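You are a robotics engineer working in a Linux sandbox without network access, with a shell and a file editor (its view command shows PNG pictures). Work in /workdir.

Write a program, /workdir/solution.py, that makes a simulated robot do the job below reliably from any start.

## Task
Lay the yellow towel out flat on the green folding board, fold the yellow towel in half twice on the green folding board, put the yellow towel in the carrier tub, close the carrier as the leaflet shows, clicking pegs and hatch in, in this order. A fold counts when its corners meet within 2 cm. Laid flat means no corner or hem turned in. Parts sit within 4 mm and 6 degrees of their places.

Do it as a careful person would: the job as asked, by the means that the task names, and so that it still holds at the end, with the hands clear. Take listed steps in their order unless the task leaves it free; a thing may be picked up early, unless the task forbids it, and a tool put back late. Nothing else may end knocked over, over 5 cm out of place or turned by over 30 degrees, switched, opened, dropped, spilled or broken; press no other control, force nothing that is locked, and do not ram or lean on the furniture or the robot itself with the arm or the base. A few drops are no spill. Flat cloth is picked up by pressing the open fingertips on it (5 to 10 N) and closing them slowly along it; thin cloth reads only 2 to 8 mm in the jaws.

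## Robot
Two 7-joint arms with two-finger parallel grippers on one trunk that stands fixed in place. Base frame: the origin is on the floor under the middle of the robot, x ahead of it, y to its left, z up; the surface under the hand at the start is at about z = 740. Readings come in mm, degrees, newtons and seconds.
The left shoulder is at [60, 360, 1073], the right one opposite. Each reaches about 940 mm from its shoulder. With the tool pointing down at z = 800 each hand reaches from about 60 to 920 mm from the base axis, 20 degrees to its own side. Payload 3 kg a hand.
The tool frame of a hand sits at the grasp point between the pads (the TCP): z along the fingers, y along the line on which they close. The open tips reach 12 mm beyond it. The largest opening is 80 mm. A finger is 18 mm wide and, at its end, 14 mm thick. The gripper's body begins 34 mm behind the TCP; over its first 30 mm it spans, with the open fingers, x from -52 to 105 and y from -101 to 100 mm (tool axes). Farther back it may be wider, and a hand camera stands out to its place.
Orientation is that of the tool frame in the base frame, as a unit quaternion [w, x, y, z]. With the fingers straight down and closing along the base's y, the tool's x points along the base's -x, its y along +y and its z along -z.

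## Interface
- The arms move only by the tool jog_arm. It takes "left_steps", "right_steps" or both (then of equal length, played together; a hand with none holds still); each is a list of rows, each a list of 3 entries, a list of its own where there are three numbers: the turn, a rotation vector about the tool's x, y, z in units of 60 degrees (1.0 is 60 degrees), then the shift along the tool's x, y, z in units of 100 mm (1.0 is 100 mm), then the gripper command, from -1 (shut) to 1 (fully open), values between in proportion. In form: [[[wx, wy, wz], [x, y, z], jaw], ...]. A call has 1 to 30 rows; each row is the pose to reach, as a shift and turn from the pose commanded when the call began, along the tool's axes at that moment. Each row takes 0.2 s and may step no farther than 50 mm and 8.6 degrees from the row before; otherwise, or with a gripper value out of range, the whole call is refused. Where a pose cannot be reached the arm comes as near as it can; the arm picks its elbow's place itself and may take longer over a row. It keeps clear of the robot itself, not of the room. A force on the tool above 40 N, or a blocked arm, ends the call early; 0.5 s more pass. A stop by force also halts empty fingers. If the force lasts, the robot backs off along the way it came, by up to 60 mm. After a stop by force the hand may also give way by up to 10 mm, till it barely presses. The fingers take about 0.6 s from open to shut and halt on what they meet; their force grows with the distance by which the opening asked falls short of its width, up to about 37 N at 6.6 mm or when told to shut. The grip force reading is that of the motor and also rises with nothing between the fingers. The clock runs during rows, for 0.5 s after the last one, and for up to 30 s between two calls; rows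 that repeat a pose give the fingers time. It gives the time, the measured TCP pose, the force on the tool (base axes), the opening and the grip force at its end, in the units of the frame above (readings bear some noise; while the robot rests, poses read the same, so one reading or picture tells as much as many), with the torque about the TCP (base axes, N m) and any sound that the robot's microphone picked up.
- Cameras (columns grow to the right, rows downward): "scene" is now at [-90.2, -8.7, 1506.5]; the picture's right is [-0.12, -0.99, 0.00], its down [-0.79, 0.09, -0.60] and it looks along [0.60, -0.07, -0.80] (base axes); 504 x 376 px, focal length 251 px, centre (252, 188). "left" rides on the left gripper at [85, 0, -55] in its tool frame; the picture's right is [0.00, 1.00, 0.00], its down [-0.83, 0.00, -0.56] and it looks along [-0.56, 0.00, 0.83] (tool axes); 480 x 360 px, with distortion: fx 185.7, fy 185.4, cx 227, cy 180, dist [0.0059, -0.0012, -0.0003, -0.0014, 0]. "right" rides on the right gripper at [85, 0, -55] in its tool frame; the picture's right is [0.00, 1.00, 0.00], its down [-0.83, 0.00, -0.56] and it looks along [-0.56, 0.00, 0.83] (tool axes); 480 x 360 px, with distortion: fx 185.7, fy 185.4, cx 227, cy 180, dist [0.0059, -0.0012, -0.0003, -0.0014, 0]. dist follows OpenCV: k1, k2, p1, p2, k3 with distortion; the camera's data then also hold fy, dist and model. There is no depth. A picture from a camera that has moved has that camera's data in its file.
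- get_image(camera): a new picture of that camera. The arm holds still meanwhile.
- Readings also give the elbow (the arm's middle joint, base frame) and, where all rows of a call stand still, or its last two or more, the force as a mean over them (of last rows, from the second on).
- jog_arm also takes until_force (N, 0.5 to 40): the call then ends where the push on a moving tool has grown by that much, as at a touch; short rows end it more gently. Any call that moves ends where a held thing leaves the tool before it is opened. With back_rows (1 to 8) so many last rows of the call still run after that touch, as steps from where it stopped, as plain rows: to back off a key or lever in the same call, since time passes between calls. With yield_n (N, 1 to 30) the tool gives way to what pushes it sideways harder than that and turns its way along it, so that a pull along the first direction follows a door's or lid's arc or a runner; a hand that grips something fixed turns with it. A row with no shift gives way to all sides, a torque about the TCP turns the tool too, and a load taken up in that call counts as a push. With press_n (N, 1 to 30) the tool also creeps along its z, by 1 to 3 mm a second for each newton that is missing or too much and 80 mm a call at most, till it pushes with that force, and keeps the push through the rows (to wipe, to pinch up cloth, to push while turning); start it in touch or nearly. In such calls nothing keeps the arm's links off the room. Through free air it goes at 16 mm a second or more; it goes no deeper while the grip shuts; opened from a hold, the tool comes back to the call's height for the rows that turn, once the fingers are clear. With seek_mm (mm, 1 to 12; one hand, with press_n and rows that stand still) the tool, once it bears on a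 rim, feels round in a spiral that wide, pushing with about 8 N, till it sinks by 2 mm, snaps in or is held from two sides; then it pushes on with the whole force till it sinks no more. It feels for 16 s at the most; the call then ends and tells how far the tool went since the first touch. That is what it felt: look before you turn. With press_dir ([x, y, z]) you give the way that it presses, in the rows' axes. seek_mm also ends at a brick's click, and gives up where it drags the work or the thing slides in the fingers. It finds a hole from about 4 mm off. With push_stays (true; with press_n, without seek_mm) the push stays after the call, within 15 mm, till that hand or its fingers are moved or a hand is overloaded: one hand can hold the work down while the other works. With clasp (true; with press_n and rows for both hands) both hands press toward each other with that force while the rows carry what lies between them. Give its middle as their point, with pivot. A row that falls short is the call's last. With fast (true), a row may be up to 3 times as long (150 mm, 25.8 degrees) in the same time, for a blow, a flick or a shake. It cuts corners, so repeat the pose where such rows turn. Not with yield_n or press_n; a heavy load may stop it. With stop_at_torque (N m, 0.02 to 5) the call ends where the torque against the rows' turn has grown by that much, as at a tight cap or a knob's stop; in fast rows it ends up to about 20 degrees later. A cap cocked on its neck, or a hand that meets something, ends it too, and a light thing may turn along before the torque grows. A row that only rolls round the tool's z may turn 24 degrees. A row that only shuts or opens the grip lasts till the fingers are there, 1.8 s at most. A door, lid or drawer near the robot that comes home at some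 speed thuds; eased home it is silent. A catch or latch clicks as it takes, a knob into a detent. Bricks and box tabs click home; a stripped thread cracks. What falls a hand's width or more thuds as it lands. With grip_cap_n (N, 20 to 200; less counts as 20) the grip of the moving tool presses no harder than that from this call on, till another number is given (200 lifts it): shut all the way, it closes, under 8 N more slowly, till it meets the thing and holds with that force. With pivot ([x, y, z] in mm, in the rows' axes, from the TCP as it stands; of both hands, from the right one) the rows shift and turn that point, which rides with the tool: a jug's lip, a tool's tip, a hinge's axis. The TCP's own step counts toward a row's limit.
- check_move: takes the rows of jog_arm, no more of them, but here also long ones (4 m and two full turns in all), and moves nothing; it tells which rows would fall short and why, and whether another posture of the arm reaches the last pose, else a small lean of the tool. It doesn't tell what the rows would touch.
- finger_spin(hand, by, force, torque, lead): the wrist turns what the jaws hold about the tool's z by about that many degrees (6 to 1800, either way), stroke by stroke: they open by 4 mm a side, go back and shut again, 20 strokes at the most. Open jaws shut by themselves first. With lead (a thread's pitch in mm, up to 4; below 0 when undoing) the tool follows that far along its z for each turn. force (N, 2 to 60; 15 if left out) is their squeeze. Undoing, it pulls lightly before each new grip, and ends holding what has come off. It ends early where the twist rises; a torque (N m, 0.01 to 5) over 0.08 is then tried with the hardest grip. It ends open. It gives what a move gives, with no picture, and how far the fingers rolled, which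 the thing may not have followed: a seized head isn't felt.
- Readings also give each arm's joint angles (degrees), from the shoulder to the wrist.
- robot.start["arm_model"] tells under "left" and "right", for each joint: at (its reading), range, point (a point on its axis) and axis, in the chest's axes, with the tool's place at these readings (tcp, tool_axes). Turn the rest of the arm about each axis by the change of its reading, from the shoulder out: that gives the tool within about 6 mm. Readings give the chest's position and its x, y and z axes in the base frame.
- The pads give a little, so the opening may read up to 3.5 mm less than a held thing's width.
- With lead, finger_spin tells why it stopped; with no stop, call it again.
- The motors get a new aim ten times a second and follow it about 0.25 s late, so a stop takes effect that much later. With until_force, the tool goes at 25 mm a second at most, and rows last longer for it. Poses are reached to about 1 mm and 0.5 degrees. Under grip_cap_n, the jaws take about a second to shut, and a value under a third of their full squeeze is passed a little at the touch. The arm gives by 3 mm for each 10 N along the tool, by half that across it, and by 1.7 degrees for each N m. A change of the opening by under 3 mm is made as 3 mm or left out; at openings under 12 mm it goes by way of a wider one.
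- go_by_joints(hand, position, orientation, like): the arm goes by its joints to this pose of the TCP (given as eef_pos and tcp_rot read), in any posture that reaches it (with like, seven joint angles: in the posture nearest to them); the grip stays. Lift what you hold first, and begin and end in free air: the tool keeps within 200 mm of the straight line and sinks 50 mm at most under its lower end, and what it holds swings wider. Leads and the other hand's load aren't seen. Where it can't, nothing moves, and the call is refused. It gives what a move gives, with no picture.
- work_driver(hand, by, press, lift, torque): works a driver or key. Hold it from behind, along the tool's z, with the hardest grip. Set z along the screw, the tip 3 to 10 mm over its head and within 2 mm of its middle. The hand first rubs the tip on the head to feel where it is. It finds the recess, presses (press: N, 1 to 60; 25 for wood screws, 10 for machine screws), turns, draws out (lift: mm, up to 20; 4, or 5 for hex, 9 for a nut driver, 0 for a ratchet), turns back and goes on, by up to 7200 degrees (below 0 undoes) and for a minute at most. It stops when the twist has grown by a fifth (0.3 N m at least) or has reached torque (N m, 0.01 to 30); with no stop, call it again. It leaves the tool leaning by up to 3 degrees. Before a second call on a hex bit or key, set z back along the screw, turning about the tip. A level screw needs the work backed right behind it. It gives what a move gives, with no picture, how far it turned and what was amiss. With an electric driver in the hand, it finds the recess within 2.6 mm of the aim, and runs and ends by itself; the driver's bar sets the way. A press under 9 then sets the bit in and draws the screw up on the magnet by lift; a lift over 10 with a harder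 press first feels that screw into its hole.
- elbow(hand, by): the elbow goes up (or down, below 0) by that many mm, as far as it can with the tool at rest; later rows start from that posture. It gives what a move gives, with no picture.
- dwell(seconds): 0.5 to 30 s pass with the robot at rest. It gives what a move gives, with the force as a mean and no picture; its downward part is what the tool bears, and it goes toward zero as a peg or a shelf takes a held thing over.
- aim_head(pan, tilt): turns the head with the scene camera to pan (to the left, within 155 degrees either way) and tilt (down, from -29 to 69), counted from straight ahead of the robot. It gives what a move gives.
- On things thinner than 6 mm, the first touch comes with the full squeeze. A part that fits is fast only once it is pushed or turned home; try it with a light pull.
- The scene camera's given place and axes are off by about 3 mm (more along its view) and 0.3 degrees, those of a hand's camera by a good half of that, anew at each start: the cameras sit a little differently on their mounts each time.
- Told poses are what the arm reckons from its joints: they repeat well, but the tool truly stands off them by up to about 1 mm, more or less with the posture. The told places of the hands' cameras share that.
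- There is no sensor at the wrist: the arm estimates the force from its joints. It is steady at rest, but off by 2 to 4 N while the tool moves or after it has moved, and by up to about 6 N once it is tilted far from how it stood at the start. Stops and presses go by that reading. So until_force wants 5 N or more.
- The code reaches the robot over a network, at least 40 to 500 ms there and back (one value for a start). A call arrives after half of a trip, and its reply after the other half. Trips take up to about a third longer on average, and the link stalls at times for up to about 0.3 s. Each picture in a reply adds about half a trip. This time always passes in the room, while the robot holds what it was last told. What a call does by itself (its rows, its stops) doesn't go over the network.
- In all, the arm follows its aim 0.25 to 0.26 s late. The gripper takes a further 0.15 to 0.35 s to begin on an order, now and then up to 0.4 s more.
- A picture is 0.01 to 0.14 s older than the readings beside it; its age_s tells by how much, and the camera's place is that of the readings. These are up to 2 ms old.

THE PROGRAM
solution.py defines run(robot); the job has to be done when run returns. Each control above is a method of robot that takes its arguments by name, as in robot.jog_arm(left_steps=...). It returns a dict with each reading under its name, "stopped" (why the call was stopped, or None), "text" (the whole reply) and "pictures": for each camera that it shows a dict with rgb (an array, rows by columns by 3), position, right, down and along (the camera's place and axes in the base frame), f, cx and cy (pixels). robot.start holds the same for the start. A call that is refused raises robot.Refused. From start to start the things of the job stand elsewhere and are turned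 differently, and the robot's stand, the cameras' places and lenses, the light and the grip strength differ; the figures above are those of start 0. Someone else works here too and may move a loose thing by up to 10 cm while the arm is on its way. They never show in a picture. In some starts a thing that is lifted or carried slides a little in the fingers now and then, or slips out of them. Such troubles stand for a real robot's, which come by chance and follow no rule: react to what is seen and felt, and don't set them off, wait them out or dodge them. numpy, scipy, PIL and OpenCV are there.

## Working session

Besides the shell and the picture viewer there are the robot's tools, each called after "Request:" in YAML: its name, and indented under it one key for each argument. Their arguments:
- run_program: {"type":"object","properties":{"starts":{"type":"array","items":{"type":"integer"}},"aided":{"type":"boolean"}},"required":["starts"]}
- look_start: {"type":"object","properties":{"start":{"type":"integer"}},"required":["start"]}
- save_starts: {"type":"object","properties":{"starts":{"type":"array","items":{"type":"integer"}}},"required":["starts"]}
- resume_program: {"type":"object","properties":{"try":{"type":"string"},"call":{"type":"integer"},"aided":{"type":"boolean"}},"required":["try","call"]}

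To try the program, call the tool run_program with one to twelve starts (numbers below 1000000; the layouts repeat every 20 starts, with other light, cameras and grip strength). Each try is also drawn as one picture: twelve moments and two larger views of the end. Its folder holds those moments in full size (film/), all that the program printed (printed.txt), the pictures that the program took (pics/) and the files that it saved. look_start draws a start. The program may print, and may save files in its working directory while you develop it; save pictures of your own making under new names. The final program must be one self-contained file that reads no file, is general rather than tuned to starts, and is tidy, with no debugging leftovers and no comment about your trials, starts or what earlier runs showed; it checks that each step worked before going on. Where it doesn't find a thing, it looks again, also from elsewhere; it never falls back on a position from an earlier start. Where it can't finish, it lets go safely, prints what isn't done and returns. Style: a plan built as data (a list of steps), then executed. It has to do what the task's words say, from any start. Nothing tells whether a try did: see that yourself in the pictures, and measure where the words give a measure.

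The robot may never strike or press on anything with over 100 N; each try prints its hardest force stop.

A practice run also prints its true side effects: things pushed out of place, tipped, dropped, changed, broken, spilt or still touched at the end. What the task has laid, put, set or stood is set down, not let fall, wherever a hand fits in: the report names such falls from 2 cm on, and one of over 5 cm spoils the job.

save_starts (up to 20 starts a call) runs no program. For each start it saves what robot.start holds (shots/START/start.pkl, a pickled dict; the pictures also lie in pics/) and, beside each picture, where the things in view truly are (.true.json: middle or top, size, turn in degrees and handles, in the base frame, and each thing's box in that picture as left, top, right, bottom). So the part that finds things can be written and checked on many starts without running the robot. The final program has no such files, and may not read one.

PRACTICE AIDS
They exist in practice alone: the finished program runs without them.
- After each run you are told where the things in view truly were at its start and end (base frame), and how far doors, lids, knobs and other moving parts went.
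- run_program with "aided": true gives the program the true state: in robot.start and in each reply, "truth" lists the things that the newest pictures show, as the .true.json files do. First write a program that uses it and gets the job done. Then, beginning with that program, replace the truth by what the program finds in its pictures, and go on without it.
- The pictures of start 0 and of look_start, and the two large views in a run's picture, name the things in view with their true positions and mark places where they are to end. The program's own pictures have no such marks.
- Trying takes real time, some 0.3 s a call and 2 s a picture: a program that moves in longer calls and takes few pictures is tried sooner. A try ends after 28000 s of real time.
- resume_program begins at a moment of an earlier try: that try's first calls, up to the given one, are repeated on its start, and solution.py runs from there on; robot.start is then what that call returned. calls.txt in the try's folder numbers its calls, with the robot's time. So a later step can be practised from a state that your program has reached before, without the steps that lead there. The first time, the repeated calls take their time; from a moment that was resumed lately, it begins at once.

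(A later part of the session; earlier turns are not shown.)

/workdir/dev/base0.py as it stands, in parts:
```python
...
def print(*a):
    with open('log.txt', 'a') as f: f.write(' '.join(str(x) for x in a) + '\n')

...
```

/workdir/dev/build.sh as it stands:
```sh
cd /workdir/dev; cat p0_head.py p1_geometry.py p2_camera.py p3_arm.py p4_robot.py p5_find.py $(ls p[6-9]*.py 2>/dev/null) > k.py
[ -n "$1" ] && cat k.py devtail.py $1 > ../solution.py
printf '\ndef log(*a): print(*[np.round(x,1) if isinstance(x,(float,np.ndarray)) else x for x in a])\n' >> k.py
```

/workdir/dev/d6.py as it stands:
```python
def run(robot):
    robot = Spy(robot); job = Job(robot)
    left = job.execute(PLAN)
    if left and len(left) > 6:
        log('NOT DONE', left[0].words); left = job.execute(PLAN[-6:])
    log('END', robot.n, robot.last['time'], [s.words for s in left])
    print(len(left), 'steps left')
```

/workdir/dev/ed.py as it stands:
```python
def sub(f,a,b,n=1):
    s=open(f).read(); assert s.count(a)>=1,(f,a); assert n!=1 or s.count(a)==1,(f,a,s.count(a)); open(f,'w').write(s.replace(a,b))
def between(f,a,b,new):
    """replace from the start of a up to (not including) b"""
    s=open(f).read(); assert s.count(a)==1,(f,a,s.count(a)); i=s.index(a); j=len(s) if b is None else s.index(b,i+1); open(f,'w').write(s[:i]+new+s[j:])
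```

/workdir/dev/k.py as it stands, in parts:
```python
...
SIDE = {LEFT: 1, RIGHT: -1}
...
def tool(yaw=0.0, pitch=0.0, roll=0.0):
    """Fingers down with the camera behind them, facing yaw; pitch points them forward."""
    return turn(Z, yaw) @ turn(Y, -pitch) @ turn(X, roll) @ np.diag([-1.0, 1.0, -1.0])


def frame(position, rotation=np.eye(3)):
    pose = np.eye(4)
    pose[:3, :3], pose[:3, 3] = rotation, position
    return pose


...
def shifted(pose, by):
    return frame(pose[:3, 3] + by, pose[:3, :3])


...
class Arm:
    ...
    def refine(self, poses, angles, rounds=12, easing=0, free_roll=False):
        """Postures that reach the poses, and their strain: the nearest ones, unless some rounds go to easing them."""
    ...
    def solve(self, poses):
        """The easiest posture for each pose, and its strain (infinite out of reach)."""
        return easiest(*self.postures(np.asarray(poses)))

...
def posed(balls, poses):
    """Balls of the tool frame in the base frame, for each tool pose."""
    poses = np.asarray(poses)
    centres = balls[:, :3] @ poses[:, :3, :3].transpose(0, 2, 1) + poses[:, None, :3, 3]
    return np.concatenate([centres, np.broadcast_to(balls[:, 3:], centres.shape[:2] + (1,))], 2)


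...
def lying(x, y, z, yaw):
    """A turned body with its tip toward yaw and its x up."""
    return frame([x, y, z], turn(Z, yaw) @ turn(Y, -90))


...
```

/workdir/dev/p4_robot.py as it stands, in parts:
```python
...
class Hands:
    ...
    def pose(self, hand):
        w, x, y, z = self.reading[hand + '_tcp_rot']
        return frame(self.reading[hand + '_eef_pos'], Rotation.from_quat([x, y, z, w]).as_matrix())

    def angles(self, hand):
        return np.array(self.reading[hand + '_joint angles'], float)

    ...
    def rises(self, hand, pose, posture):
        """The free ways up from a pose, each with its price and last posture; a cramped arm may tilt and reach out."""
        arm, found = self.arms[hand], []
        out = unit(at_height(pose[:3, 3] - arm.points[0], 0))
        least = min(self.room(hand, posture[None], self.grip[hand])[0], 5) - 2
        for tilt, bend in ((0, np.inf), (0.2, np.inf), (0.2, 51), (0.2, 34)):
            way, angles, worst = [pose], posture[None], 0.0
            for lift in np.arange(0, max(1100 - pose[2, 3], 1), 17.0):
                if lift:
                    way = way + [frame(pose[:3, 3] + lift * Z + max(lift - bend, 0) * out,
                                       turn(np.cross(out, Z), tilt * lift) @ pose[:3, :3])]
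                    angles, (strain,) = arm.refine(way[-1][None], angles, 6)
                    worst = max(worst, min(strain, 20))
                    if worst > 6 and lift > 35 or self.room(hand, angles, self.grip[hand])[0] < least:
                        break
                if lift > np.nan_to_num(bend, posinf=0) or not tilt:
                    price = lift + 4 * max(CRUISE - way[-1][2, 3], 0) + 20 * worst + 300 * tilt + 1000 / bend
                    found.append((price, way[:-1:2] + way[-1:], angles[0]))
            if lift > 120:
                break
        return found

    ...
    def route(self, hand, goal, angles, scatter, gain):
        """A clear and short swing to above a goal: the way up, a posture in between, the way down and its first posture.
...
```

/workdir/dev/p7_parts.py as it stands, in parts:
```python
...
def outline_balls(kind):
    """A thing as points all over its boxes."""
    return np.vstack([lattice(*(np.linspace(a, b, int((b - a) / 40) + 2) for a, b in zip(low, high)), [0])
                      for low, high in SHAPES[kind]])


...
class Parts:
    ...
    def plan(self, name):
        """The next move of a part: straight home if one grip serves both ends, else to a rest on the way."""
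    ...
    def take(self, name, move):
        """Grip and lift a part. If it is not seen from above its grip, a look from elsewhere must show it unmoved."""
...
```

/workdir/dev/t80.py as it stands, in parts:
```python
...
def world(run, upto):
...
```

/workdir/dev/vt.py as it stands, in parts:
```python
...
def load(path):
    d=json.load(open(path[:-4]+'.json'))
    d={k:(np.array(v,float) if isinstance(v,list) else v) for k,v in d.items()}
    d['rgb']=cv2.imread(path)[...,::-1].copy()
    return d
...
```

```bash
cd /workdir/dev; cat p7_parts.py p8_plan.py
```

```text
# ---------------------------------------------------------------- handling the rigid parts

Grip = collections.namedtuple('Grip', 'pose width opening fits price')
Reach = collections.namedtuple('Reach', 'cost pose angles')
Move = collections.namedtuple('Move', 'cost hand grip take put origin goal')
NOWHERE = Reach(np.inf, None, None)

# Each part's place: the thing it goes into, its pose there, and how deep it sinks in.
HOMES = {
    'cover': ('tub', frame([0, 0, SEAT]), 9.0),
    'peg near': ('cover', frame([-146, 0, 17]), 18.0),
    'peg far': ('cover', frame([146, 0, 17]), 18.0),
    'hatch': ('cover', frame([-80, 0, PLATE + 12.7]), 6.8),
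    'bottle': ('cover', frame([85, 0, PLATE + 32]), 11.0),
}
CLICKING = ('peg', 'hatch')
REGRIP = 1.5


def grips(kind):
    """The ways to hold a part, as the tool in the part's frame; those for tight spots have a price."""
    if kind == 'cover':
        return [Grip(frame([0, 0, 102], tool(yaw, lean)), 14, 40, True, 0)
                for yaw in (-90, 90) for lean in (0, -15, 15, -30, 30)]
    leans = {'peg': (3, 6, 12, 20, 60, 75, 90, 105, 120, 135), 'hatch': (0, 15, 30),
             'bottle': (0, 20, 40, 55, 65, 75, 90, 105, 120)}[kind]
    width, ways = 2 * RADII[kind], []
    for lean in sorted({sign * lean for lean in leans for sign in (-1, 1)}):
        cosine, sine = abs(np.cos(np.radians(lean))), abs(np.sin(np.radians(lean)))
        end_on = abs(lean) <= 30
        along = 15 if kind == 'bottle' else (TIP * cosine + 9 * sine - 5.5) * end_on
        rise = max(TIP * sine + 9 * cosine + 1.5 - RADII[kind], 5 * (kind == 'peg' and end_on)) * (kind != 'hatch')
        shifts = (0, -15, -34) if kind == 'bottle' and abs(lean) > 50 else (0,)
        for shift, more in itertools.product(shifts, (0,) if end_on else (0, 3, 6.5)):
            if rise + more < 7:
                pose = frame([-np.sign(lean) * (rise + more), 0, along + shift], tool(0, lean))
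                ways += [Grip(pose, width, width + slack, kind != 'peg' or end_on, more / 6 - shift / 100 + price)
                         for slack, price in ((20, 0), (9, 0.5))]
    for side in (-90, 90):
        if kind == 'bottle':
            ways.append(Grip(frame([17, 0, -5.5], turn(X, side) @ tool(0, -90)), 75, OPEN, False, 3))
        if kind == 'peg':
            for skew, middle, width, price in ((0, -9, 35, 0.3), (20, -8, 35, 1), (-20, -8, 35, 1), (70, 0, 23, 1), (-70, 0, 23, 1)):
                ways += [Grip(frame([rise, 0, middle], turn(X, side + skew) @ tool(0, -90)), width, width + slack, False,
                              price + more) for rise in (3.5, 6) for slack, more in ((18, 0), (9, 0.5))]
    return ways


def outline_balls(kind):
    """A thing as points all over its boxes."""
    return np.vstack([lattice(*(np.linspace(a, b, int((b - a) / 40) + 2) for a, b in zip(low, high)), [0])
                      for low, high in SHAPES[kind]])


def hover(pose, share=1.0):
    """Where the hand waits and looks before it takes something, or a share of the way there."""
    return shifted(pose, share * (65 * Z if pose[2, 2] < -0.85 else 28 * Z - 42 * pose[:3, 2]))


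class Parts:
    """Taking, re-gripping and fitting the cover, the pegs, the hatch and the bottle."""

    def __init__(self, hands, eyes):
        self.hands, self.eyes, self.things = hands, eyes, hands.things
        self.held = None
        self.fitted = {}
        self.missed = collections.defaultdict(list)

    def home(self, name):
        base, pose, _ = HOMES[name]
        return self.things[base] @ pose

    def rests(self, name):
        """Free places where a part can be set down to be gripped anew."""
        kind, board, cover = kind_of(name), self.things['board'], self.things['cover']
        if kind == 'cover':
            places = [board @ level(0, y, 16, yaw) for y in (40, -20) for yaw in range(0, 360, 45)]
        elif kind == 'hatch':
            places = [board @ frame([x, y, 16 + 19.5]) for x, y in ((0, 40), (0, -60))]
        else:
            places = [board @ lying(0, 20, 16 + RADII[kind], yaw) for yaw in range(0, 360, 30)]
        if kind == 'peg':
            places += [cover @ lying(x, side * 79, PLATE + 10, -90 * side) for x in (-37.5, 37.5, 100) for side in (-1, 1)]
        return self.vacant(name, places, ('board', 'cover'))

    def vacant(self, name, places, floors):
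        room = clearance(posed(outline_balls(kind_of(name)), places), self.hands.obstacles([name, *floors])[1:])
        return [place for place, free in zip(places, room) if free > 15]

    def reaches(self, name, places, ways):
        """The best way to each grip at each place, by hand, place and grip. The part lies at the first place."""
        hands, best = self.hands, collections.defaultdict(lambda: NOWHERE)
        groups = collections.defaultdict(list)
        spins = np.array([level(0, 0, 0, spin) for spin in ([0] if name == 'cover' else range(0, 360, 9))])
        for (where, place), (how, grip) in itertools.product(enumerate(places), enumerate(ways)):
            poses = place @ spins[::1 if abs(place[2, 2]) < 0.7 else 2] @ grip.pose
            usable = (np.abs(poses[:, 2, 1]) < (0.32 if where == 0 else 0.17)) & (poses[:, 2, 2] < 0.02)
            groups[grip.opening] += [(where, how, pose) for pose in poses[usable]]
        for opening, group in filter(lambda item: item[1], groups.items()):
            wheres, hows, poses = (np.array(column) for column in zip(*group))
            balls = posed(hand_balls(opening, 2), poses)
            free = clearance(balls, hands.obstacles([name])) > 0.5
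            if not free.any():
                continue
            wheres, hows, poses, balls = wheres[free], hows[free], poses[free], balls[free]
            risk = 1.0 * (clearance(balls, hands.obstacles([name], 3.5)) < 0.5)
            for missed in self.missed[name]:
                risk += 2 * (np.abs((poses[:, :3, 1:3] * missed[:3, 1:3]).sum(1)).min(1) > 0.93)
            prices = 0.3 * (1 + poses[:, 2, 2]) + 2 * np.abs(poses[:, 2, 1]) + risk * (wheres == 0)
            shares = [0.7 if np.allclose(place, self.home(name)) else 1.0 for place in places]
            courses = [[hover(pose, shares[where]), hover(pose, 0.35), pose] for where, pose in zip(wheres, poses)]
            for hand in HANDS:
                costs, angles = hands.rate(hand, courses, opening, [name])
                for where, how, pose, cost, posture in zip(wheres, hows, poses, costs + prices, angles):
                    if cost < best[hand, where, how].cost:
                        best[hand, where, how] = Reach(cost, pose, posture)
        return best

    def moves(self, name, places):
        """A function that gives the best move of a part between two of the places, by their numbers."""
        ways = grips(kind_of(name))
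        takes = self.reaches(name, places[:1], ways)
        costs = [min(takes[hand, 0, how].cost for hand in HANDS) + grip.price for how, grip in enumerate(ways)]
        ways = [grip for how, grip in enumerate(ways) if not grip.price or how in np.argsort(costs)[:8]]
        best = self.reaches(name, places, ways)

        def move(start, end, home=False):
            options = [Move(best[hand, start, how].cost + best[hand, end, how].cost + grip.price, hand, grip,
                            best[hand, start, how], best[hand, end, how], places[start], None if home else places[end])
                       for hand in HANDS for how, grip in enumerate(ways) if grip.fits or not home]
            return min(options, key=lambda option: option.cost)
        return move

    def plan(self, name):
        """The next move of a part: straight home if one grip serves both ends, else to a rest on the way."""
        places = [self.things[name], self.home(name), *self.rests(name)]
        move, rests = self.moves(name, places), range(2, len(places))
        onward = {rest: move(rest, 1, True).cost + REGRIP for rest in rests}
        onward = {rest: min(onward[rest], *(move(rest, other).cost + REGRIP + onward[other] for other in rests))
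                  for rest in rests}
        direct = move(0, 1, True)
        hides_home = name == 'cover' and places[0][2, 3] > BOARD_TOP + 10
        chains = [] if hides_home else [(direct.cost, direct)]
        chains += [(move(0, rest).cost + onward[rest], move(0, rest)) for rest in rests]
        cost, first = min(chains, key=lambda chain: chain[0], default=(np.inf, direct))
        log('PLAN', name, 'direct', direct.cost, 'best', cost, first.hand, first.goal[:3, 3] if first.goal is not None else 'home', *([] if not np.isfinite(cost) else ['take z', (first.take.pose[:3, 2] * 10).round().astype(int), first.take.cost, 'put z', (first.put.pose[:3, 2] * 10).round().astype(int), first.put.cost, 'w', first.grip.width, first.grip.opening]))
        if not np.isfinite(cost):
            raise Trouble(f'there is no way to take the {name} to its place')
        return first

    def put_aside(self, name, away):
        """Lift a thing and set it down a little farther that way."""
        places = self.vacant(name, [shifted(self.things[name], far * away + aside * np.cross(Z, away))
                                    for far, aside in lattice((45, 70), (0, -30, 30))], ())
        move = self.moves(name, [self.things[name], *places])
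        best = min((move(0, end + 1) for end in range(len(places))), key=lambda option: option.cost, default=NOWHERE)
        if not np.isfinite(best.cost):
            raise Trouble(f'there is no room to put the {name} aside')
        self.take(name, best)
        self.set_down(best.put, best.goal)
        self.missed[name].clear()

    def check_hold(self):
        name, move = self.held
        if not move.grip.width - 5 < self.hands.opening(move.hand) < move.grip.width + 3:
            raise Trouble(f'the {name} is not in the jaws as it should be')

    def sight(self, name, move):
        """Wait above a part and look at it; gives the tool pose that takes it, or None if it is not seen there."""
        before, planned = self.things[name], move.take.pose
        self.hands.travel(move.hand, hover(planned), move.take.angles, OPEN)
        picture = self.eyes.take(move.hand)
        if not self.eyes.find(picture, name):
            return None
        now, sight = self.things[name], unit(before[:3, 3] - picture.position)
        goal, shift = now @ np.linalg.inv(before) @ planned, (now - before)[:3, 3]
        if sight[2] > -0.4:
            across = unit(np.cross(sight, Z))
            goal = shifted(planned, across * (across @ shift))
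        elif name != 'cover' and now[2, 2] * before[2, 2] > 0.7:
            goal = shifted(planned, shift)
        log('CORR', name, goal[:3, 3] - planned[:3, 3], angle_between(goal, planned), LASTSCORE[0] * 100)
        return goal if np.linalg.norm((goal - planned)[:3, 3]) < 14 and angle_between(goal, planned) < 14 else None

    def take(self, name, move):
        """Grip and lift a part. If it is not seen from above its grip, a look from elsewhere must show it unmoved."""
        hands, hand, before = self.hands, move.hand, self.things[name]
        goal = self.sight(name, move)
        if goal is None:
            self.things[name] = before
            now, goal = self.eyes.look(name, [hand]), move.take.pose
            log('AGAIN', name, (now - before)[:3, 3])
            if np.linalg.norm((now - before)[:3, 3]) > 4 or now[:, 2] @ before[:, 2] < 0.98 or name == 'cover':
                raise Trouble(f'the {name} has moved')
            hands.travel(hand, hover(goal), move.take.angles)
        self.missed[name].append(goal)
        hands.move(hand, hover(goal), hold=2, opening=move.grip.opening)
        hands.move(hand, hover(goal, 0.4), step=15, until_force=12)
        hands.move(hand, goal, step=5, until_force=10)
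        hands.jaws([hand], *np.arange(move.grip.opening - 3.5, move.grip.width - 4, -3.5), 0)
        self.held = name, move._replace(take=move.take._replace(pose=goal), origin=self.things[name])
        self.check_hold()
        hands.load[hand] = posed(outline_balls(kind_of(name)), [np.linalg.inv(move.grip.pose)])[0]
        del self.things[name]
        hands.move(hand, shifted(goal, 12 * Z), shifted(goal, 45 * Z), step=8)
        self.check_hold()

    def carry_to(self, reach, height):
        """Bring what is held to that height above a tool pose."""
        hand, above = self.held[1].hand, shifted(reach.pose, height * Z)
        self.hands.travel(hand, above, self.hands.arms[hand].refine(above[None], reach.angles[None])[0][0])

    def let_go(self):
        hands, (_, move) = self.hands, self.held
        pose = hands.pose(move.hand)
        hands.jaws([move.hand], min(hands.opening(move.hand) + 5, OPEN), move.grip.opening)
        self.held, hands.load[move.hand] = None, NO_LOAD
        hands.through({move.hand: [hover(pose, 0.35), hover(pose, 0.7)]}, step=12)

    def set_down(self, reach, place):
        name, move = self.held
        self.carry_to(reach, 40)
        if self.hands.opening(move.hand) > 3:
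            self.hands.through({move.hand: [shifted(reach.pose, -0.5 * Z)]}, step=3, until_force=7)
            self.things[name] = place
        self.let_go()

    def put_back(self):
        """Set what is still held down where it was taken; if the grip failed or lost it, just open."""
        if self.held:
            move = self.held[1]
            if len(self.hands.load[move.hand]) and self.hands.opening(move.hand) > 3:
                self.hands.through({move.hand: [shifted(self.hands.pose(move.hand), 40 * Z)]}, step=8)
                self.set_down(move.take, move.origin)
            else:
                self.let_go()

    def push(self, hand, force, rows, **options):
        """Press straight down; tells if the arm could do so."""
        down = (-Z @ self.hands.pose(hand)[:3, :3]).tolist()
        stopped = self.hands.jaws([hand], *[0] * rows, press_n=force, press_dir=down, **options)
        log('PUSH', force, options, self.hands.pose(hand)[:3, 3])
        return not stopped and 'out of reach' not in self.hands.reading['text']

    def push_till_snap(self, hand, *forces):
        for force in forces:
            if 'snap' in self.hands.heard or not self.push(hand, force, 8):
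                break

    def line_up(self, reach, height):
        """Bring a held part above its hole, and look past it at the cover; gives the reach that leads in."""
        hands, (name, move) = self.hands, self.held
        for _ in range(3):
            self.carry_to(reach, height)
            self.check_hold()
            before, picture = self.things['cover'], self.eyes.take(move.hand)
            picture.seen &= ~picture.cover_up(carry(picture.hand, hands.load[move.hand][:, :3]), 6)
            self.eyes.find(picture, 'cover')
            if self.things['cover'][2, 3] != before[2, 3] or angle_between(self.things['cover'], before) > 45:
                self.things['cover'] = before
                log('LINE', name, 'unseen', LASTSCORE[0] * 100)
            aimed, reach = reach, reach._replace(pose=self.things['cover'] @ np.linalg.inv(before) @ reach.pose)
            log('LINE', name, (reach.pose - aimed.pose)[:3, 3], angle_between(reach.pose, aimed.pose), LASTSCORE[0] * 100)
            if span(reach.pose[:3, 3], aimed.pose[:3, 3]) < 7:
                return reach
        raise Trouble(f'the hole for the {name} cannot be made out')

    def sink(self, reach):
        """Lower what is held into its place, feeling for the way if it lands on the rim; tells if it has clicked."""
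        hands, (name, move) = self.hands, self.held
        depth = HOMES[name][2]
        if name == 'cover':
            self.carry_to(reach, depth + 22)
        else:
            reach = self.line_up(reach, depth + 22 + 17 * (name == 'bottle'))
        self.check_hold()
        hands.forget('snap')

        def lack():
            return (hands.pose(move.hand) - reach.pose)[2, 3]

        hands.through({move.hand: [shifted(reach.pose, rise * Z) for rise in (depth + 14, -7)]}, step=2, until_force=7)
        log('LACK', (hands.pose(move.hand) - reach.pose)[:3, 3], hands.force(move.hand), np.array(hands.reading[move.hand + '_wrist_torque']) * 100)
        entered = depth - (4.5 if name == 'cover' else 3.5)
        if 1.5 < lack() < depth + 25:
            self.push_till_snap(move.hand, *((11, 17) if kind_of(name) in CLICKING else (9,)))
            log('LACK', (hands.pose(move.hand) - reach.pose)[:3, 3])
            if lack() > entered and 'snap' not in hands.heard:
                self.push(move.hand, 12, 2, seek_mm=7)
                log('LACK seek', (hands.pose(move.hand) - reach.pose)[:3, 3])
        if not -5.5 < lack() < entered and 'snap' not in hands.heard:
            raise Trouble(f'the {name} does not go in')
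        if kind_of(name) in CLICKING:
            self.push_till_snap(move.hand, 17, 24)
            log('LACK', (hands.pose(move.hand) - reach.pose)[:3, 3])
            found = frame(at_height(hands.pose(move.hand)[:3, 3], reach.pose[2, 3]), reach.pose[:3, :3])
            self.things['cover'] = shifted(self.things['cover'], (found - reach.pose)[:3, 3])
            self.fitted[name] = move.hand, reach._replace(pose=np.linalg.inv(self.things['cover']) @ found)
        clicked = 'snap' in hands.heard and lack() < 4
        self.things[name] = self.home(name)
        self.let_go()
        return clicked

    def press_home(self, name):
        """Push on a part's top with the shut fingertips; tells how far it then stands proud."""
        hands, (hand, reach) = self.hands, self.fitted[name]
        pose = self.things['cover'] @ reach.pose
        if span(hands.pose(hand)[:3, 3], pose[:3, 3]) > 30:
            hands.travel(hand, hover(pose, 0.7), reach.angles)
        top = self.home(name)[2, 3] + PROFILES[kind_of(name)][-1][0]
        pose = frame(at_height(pose[:3, 3], top + np.abs(pose[2, :3]) @ [9, 0, TIP]), pose[:3, :3])
        hands.move(hand, shifted(pose, 28 * Z), opening=0, hold=4)
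        hands.forget('snap')
        hands.through({hand: [shifted(pose, -2 * Z)]}, step=3, until_force=7)
        self.push_till_snap(hand, 14, 22, 30)
        lack = (hands.pose(hand) - pose)[2, 3]
        log('PROUD', name, lack)
        hands.through({hand: [shifted(pose, 30 * Z)]}, step=12)
        return lack

    def check_place(self, name):
        """See that a part lies where it belongs; the carrier may have shifted a little under it."""
        home = self.home(name)
        pose = self.eyes.look(name)
        log('CHECK', name, (pose - home)[:3, 3], LASTSCORE[0] * 100, self.hands.heard)
        if name == 'cover':
            fine = span(pose[:3, 3], home[:3, 3]) < 15 and abs((pose - home)[2, 3]) < 4 and angle_between(pose, home) < 6
        else:
            if span(pose[:3, 3], home[:3, 3]) > 4:
                self.eyes.look('cover')
            fine = np.linalg.norm((pose - self.home(name))[:3, 3]) < 5 and pose[2, 2] > 0.99
        if not fine:
            raise Trouble(f'the {name} is not in its place')

    def insert(self, name):
        """Bring a part into its place, by way of rests where it has to be gripped anew; tells if it has clicked."""
        if name != 'cover':
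            self.eyes.look('cover')
        for _ in range(5):
            self.eyes.look(name)
            move = self.plan(name)
            if move.goal is None and name == 'cover':
                self.eyes.look('tub', [move.hand])
                move = self.plan(name)
            self.take(name, move)
            if move.goal is None:
                return self.sink(move.put)
            self.set_down(move.put, move.goal)
            self.missed[name].clear()
        raise Trouble(f'the {name} never came to lie so that it could be fitted')

    def place(self, name):
        self.insert(name)
        self.check_place(name)

    def click_in(self, name):
        """A part that has clicked is never pulled out again, only pressed; so are the others if one came loose."""
        hands = self.hands
        if name in self.fitted or not self.insert(name):
            clicked, lack = 'snap' in hands.heard, self.press_home(name)
            clicked |= 'snap' in hands.heard
            if lack > (3.5 if clicked else 1.2):
                if not clicked:
                    del self.fitted[name]
                raise Trouble(f'the {name} does not click in')
        if 'pop' in hands.heard:
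            hands.forget('pop')
            for other in self.fitted:
                if self.press_home(other) > 3.5:
                    raise Trouble(f'the {other} has come loose')


# ---------------------------------------------------------------- the job

# back: how many steps earlier the work is taken up again after trouble.
Step = collections.namedtuple('Step', 'words worker action arguments back', defaults=((), 0))

PLAN = [
    Step('find the things', 'eyes', 'take_stock'),
    Step('lay the towel out flat on the board', 'towel', 'lay_flat'),
    Step('fold the towel in half', 'towel', 'fold_once', back=1),
    Step('bring the corners of the first fold together', 'towel', 'even_up', back=2),
    Step('make room for the second fold', 'job', 'make_room'),
    Step('fold the towel in half again', 'towel', 'fold_twice', back=2),
    Step('bring the corners of the second fold together', 'towel', 'match_corners', back=3),
    Step('put the towel in the tub', 'towel', 'stow'),
    Step('see that the towel lies in the tub', 'towel', 'tuck_in', back=1),
    Step('set the cover on the tub', 'parts', 'place', ('cover',)),
    Step('click the near peg in', 'parts', 'click_in', ('peg near',)),
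    Step('click the far peg in', 'parts', 'click_in', ('peg far',)),
    Step('click the hatch in', 'parts', 'click_in', ('hatch',)),
    Step('stand the bottle in the cover', 'parts', 'place', ('bottle',)),
    Step('take the hands away', 'job', 'retire'),
]
TRIES = 4


class Job:
    """Works through a plan, trying a step again after trouble."""

    def __init__(self, robot):
        self.hands = Hands(robot)
        self.eyes = Eyes(robot, self.hands)
        self.towel, self.parts, self.job = Towel(self.hands, self.eyes), Parts(self.hands, self.eyes), self

    def make_room(self):
        for _ in range(3):
            self.eyes.look('cover')
            movable = [name for name in self.towel.in_the_way() if name in HOMES]
            if not movable:
                return
            self.eyes.look(movable[0])
            self.parts.put_aside(movable[0], -self.towel.shape.left)

    def retire(self):
        for hand in HANDS:
            self.hands.park(hand)

    def attempt(self, action, *arguments):
        """Run an action; tells what went wrong, if anything did."""
        try:
            action(*arguments)
        except Exception as setback:
            log('TROUBLE', repr(setback), '' if isinstance(setback, Trouble) else traceback.format_exc()[-600:])
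            return str(setback) or repr(setback)
        return None

    def recover(self):
        """Set down what is held, and leave the hands open and off the things."""
        for action in (self.parts.put_back, self.towel.release, self.hands.lift_off):
            self.attempt(action)

    def execute(self, plan):
        """Gives the steps that are not done."""
        failures, number = collections.Counter(), 0
        while number < len(plan):
            step = plan[number]
            log('==', step.words, self.hands.robot.n)
            trouble = self.attempt(getattr(getattr(self, step.worker), step.action), *step.arguments)
            if trouble is None:
                number += 1
                continue
            print(f'Could not {step.words}: {trouble}.')
            self.recover()
            failures[number] += 1
            if failures[number] == TRIES:
                self.attempt(self.retire)
                break
            number -= step.back
        return plan[number:]


def run(robot):
    left = Job(robot).execute(PLAN)
    print('Not done: ' + '; '.join(step.words for step in left) + '.' if left else 'The job is done.')
```

```bash
cd /workdir/dev; cat t80.py; cat f2.sh
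```

```text
import sys, glob; sys.path.insert(0,'/workdir/dev')
from t51 import *
def world(run, upto):
    T={}
    for f in sorted(glob.glob(f'/workdir/runs/{run}/shot*.pkl')):
        if int(f[-7:-4])>upto: break
        s=ds.shot(f)
        for t in s['truth'] or []:
            if 'centre' in t and 'top' not in t: T[t['name']]=t
    R=FakeRobot(); H=Hands(R); E=Eyes(R,H); H.reading=dict(s['reading'])
    for n,s2,pic,E2 in replay(run):
        for name in ['leaflet',*BLOCKS,'board','hatch','bottle']: E2.find(pic,name)
        if n>12: break
    H.things.update(E2.things)
    c=T['carrier cover']; H.things['cover']=level(*c['centre'][:2],TABLE+SEAT,c['yaw']+90); H.things['tub']=level(*c['centre'][:2],TABLE,c['yaw']+90)
    return H,E,Parts(H,E),T
if __name__=='__main__':
    H,E,P,T=world('061_start152',264)
    print({k:v[:3,3].round() for k,v in H.things.items()})
    H.things['peg near']=lying(557.5,299.5,876,90)
    m=P.plan('peg near'); print(m.take.angles.round(), m.put.angles.round())
    h=m.hand; H.load[h]=posed(outline_balls('peg'), [np.linalg.inv(m.grip.pose)])[0]; del H.things['peg near']; H.grip[h]=0
    p=shifted(m.take.pose,45*Z); a=H.arms[h].refine(p[None],m.take.angles[None])[0][0]
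    g=shifted(m.put.pose,40*Z); b=H.arms[h].refine(g[None],m.put.angles[None])[0][0]
    for pose,ang in ((p,a),(g,b)):
        print(H.room(h,ang[None],0)); print([(round(pr),w[-1][:3,3].round().tolist(),x.round().tolist()) for pr,w,x in H.rises(h,pose,ang)])
for r in /workdir/runs/$1*; do echo "$(basename $r | sed s/_start/:/) $(sed -n '/== bring the corners of the first/,/== make room/p' $r/log.txt | grep -E 'TRUE2' | head -4| sed -e 's/.*T-B //' | tr '\n' ' ')"; sed -n '/== bring the corners of the second/,/== put the towel/p' $r/log.txt | grep -E 'TRUE4|TOP' | head -${2:-10} | sed -e 's/.*\] TL/   TL/' -e 's/TOP \[[^]]*\]/top/' -e 's/crease \[[^]]*\]/cr/' | paste - - ;  echo "   tub $(grep TRUE4 $r/log.txt | tail -1 | sed -e 's/.*\] TL/TL/') $(grep STOW $r/log.txt | sed 's/.*\] //' | tr '\n' ' ')"; done
```

```bash
cd /workdir/dev; cat > /tmp/e.py <<'EOF'
from ed import *
sub('p4_robot.py', "if lift > np.nan_to_num(bend, posinf=0) or not tilt:", "if not tilt or lift > (bend if np.isfinite(bend) else 0):")
EOF
PYTHONPATH=. python3 /tmp/e.py; sh build.sh d6.py
cat > t87.py <<'EOF'
from t80 import *
import time
H,E,P,T=world('061_start152',264)
H.things['peg near']=lying(557.5,299.5,876,90)
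m=P.plan('peg near'); print(m.take.angles.round(), m.put.angles.round())
h=m.hand; H.load[h]=posed(outline_balls('peg'), [np.linalg.inv(m.grip.pose)])[0]; del H.things['peg near']; H.grip[h]=0
p=shifted(m.take.pose,45*Z); a=H.arms[h].refine(p[None],m.take.angles[None])[0][0]
g=shifted(m.put.pose,40*Z); b=H.arms[h].refine(g[None],m.put.angles[None])[0][0]
def setpose(pose,ang):
    H.reading=dict(H.reading); H.reading[h+'_eef_pos']=pose[:3,3]; x,y,z,w=Rotation.from_matrix(pose[:3,:3]).as_quat(); H.reading[h+'_tcp_rot']=[w,x,y,z]; H.reading[h+'_joint angles']=ang
high = frame([560, 360 * SIDE[h], 1120], tool(0)); ha=H.arms[h].solve([high])[0][0]
for tag,(p0,a0),(p1,a1) in (('direct',(p,a),(g,b)),('to high',(p,a),(high,ha)),('from high',(high,ha),(g,b))):
    setpose(p0,a0); t=time.time()
    print(tag,[(gain,sc) for gain in (0.25,0.1,0) for sc in (0,15,25,35) if H.route(h,p1,a1,sc,gain)], round(time.time()-t,1))
EOF
python3 t87.py 2>&1 | tail
```

```text
PLAN peg near direct 3.1 best 3.1 left home take z [ 0  9 -3] 1.3 put z [ 3  0 -9] 1.8 w 20.0 40.0
[ 99.  79. -77. 117.  12.  70. 101.] [-105.   33.   84.  159.  -96.   23. -115.]
direct [] 4.1
to high [(0.25, 15), (0.25, 25), (0.25, 35), (0.1, 15), (0.1, 25), (0.1, 35), (0, 15), (0, 25), (0, 35)] 3.0
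from high [(0.25, 15), (0.25, 25), (0.25, 35), (0.1, 15), (0.1, 25), (0.1, 35), (0, 15), (0, 25), (0, 35)] 3.8
```

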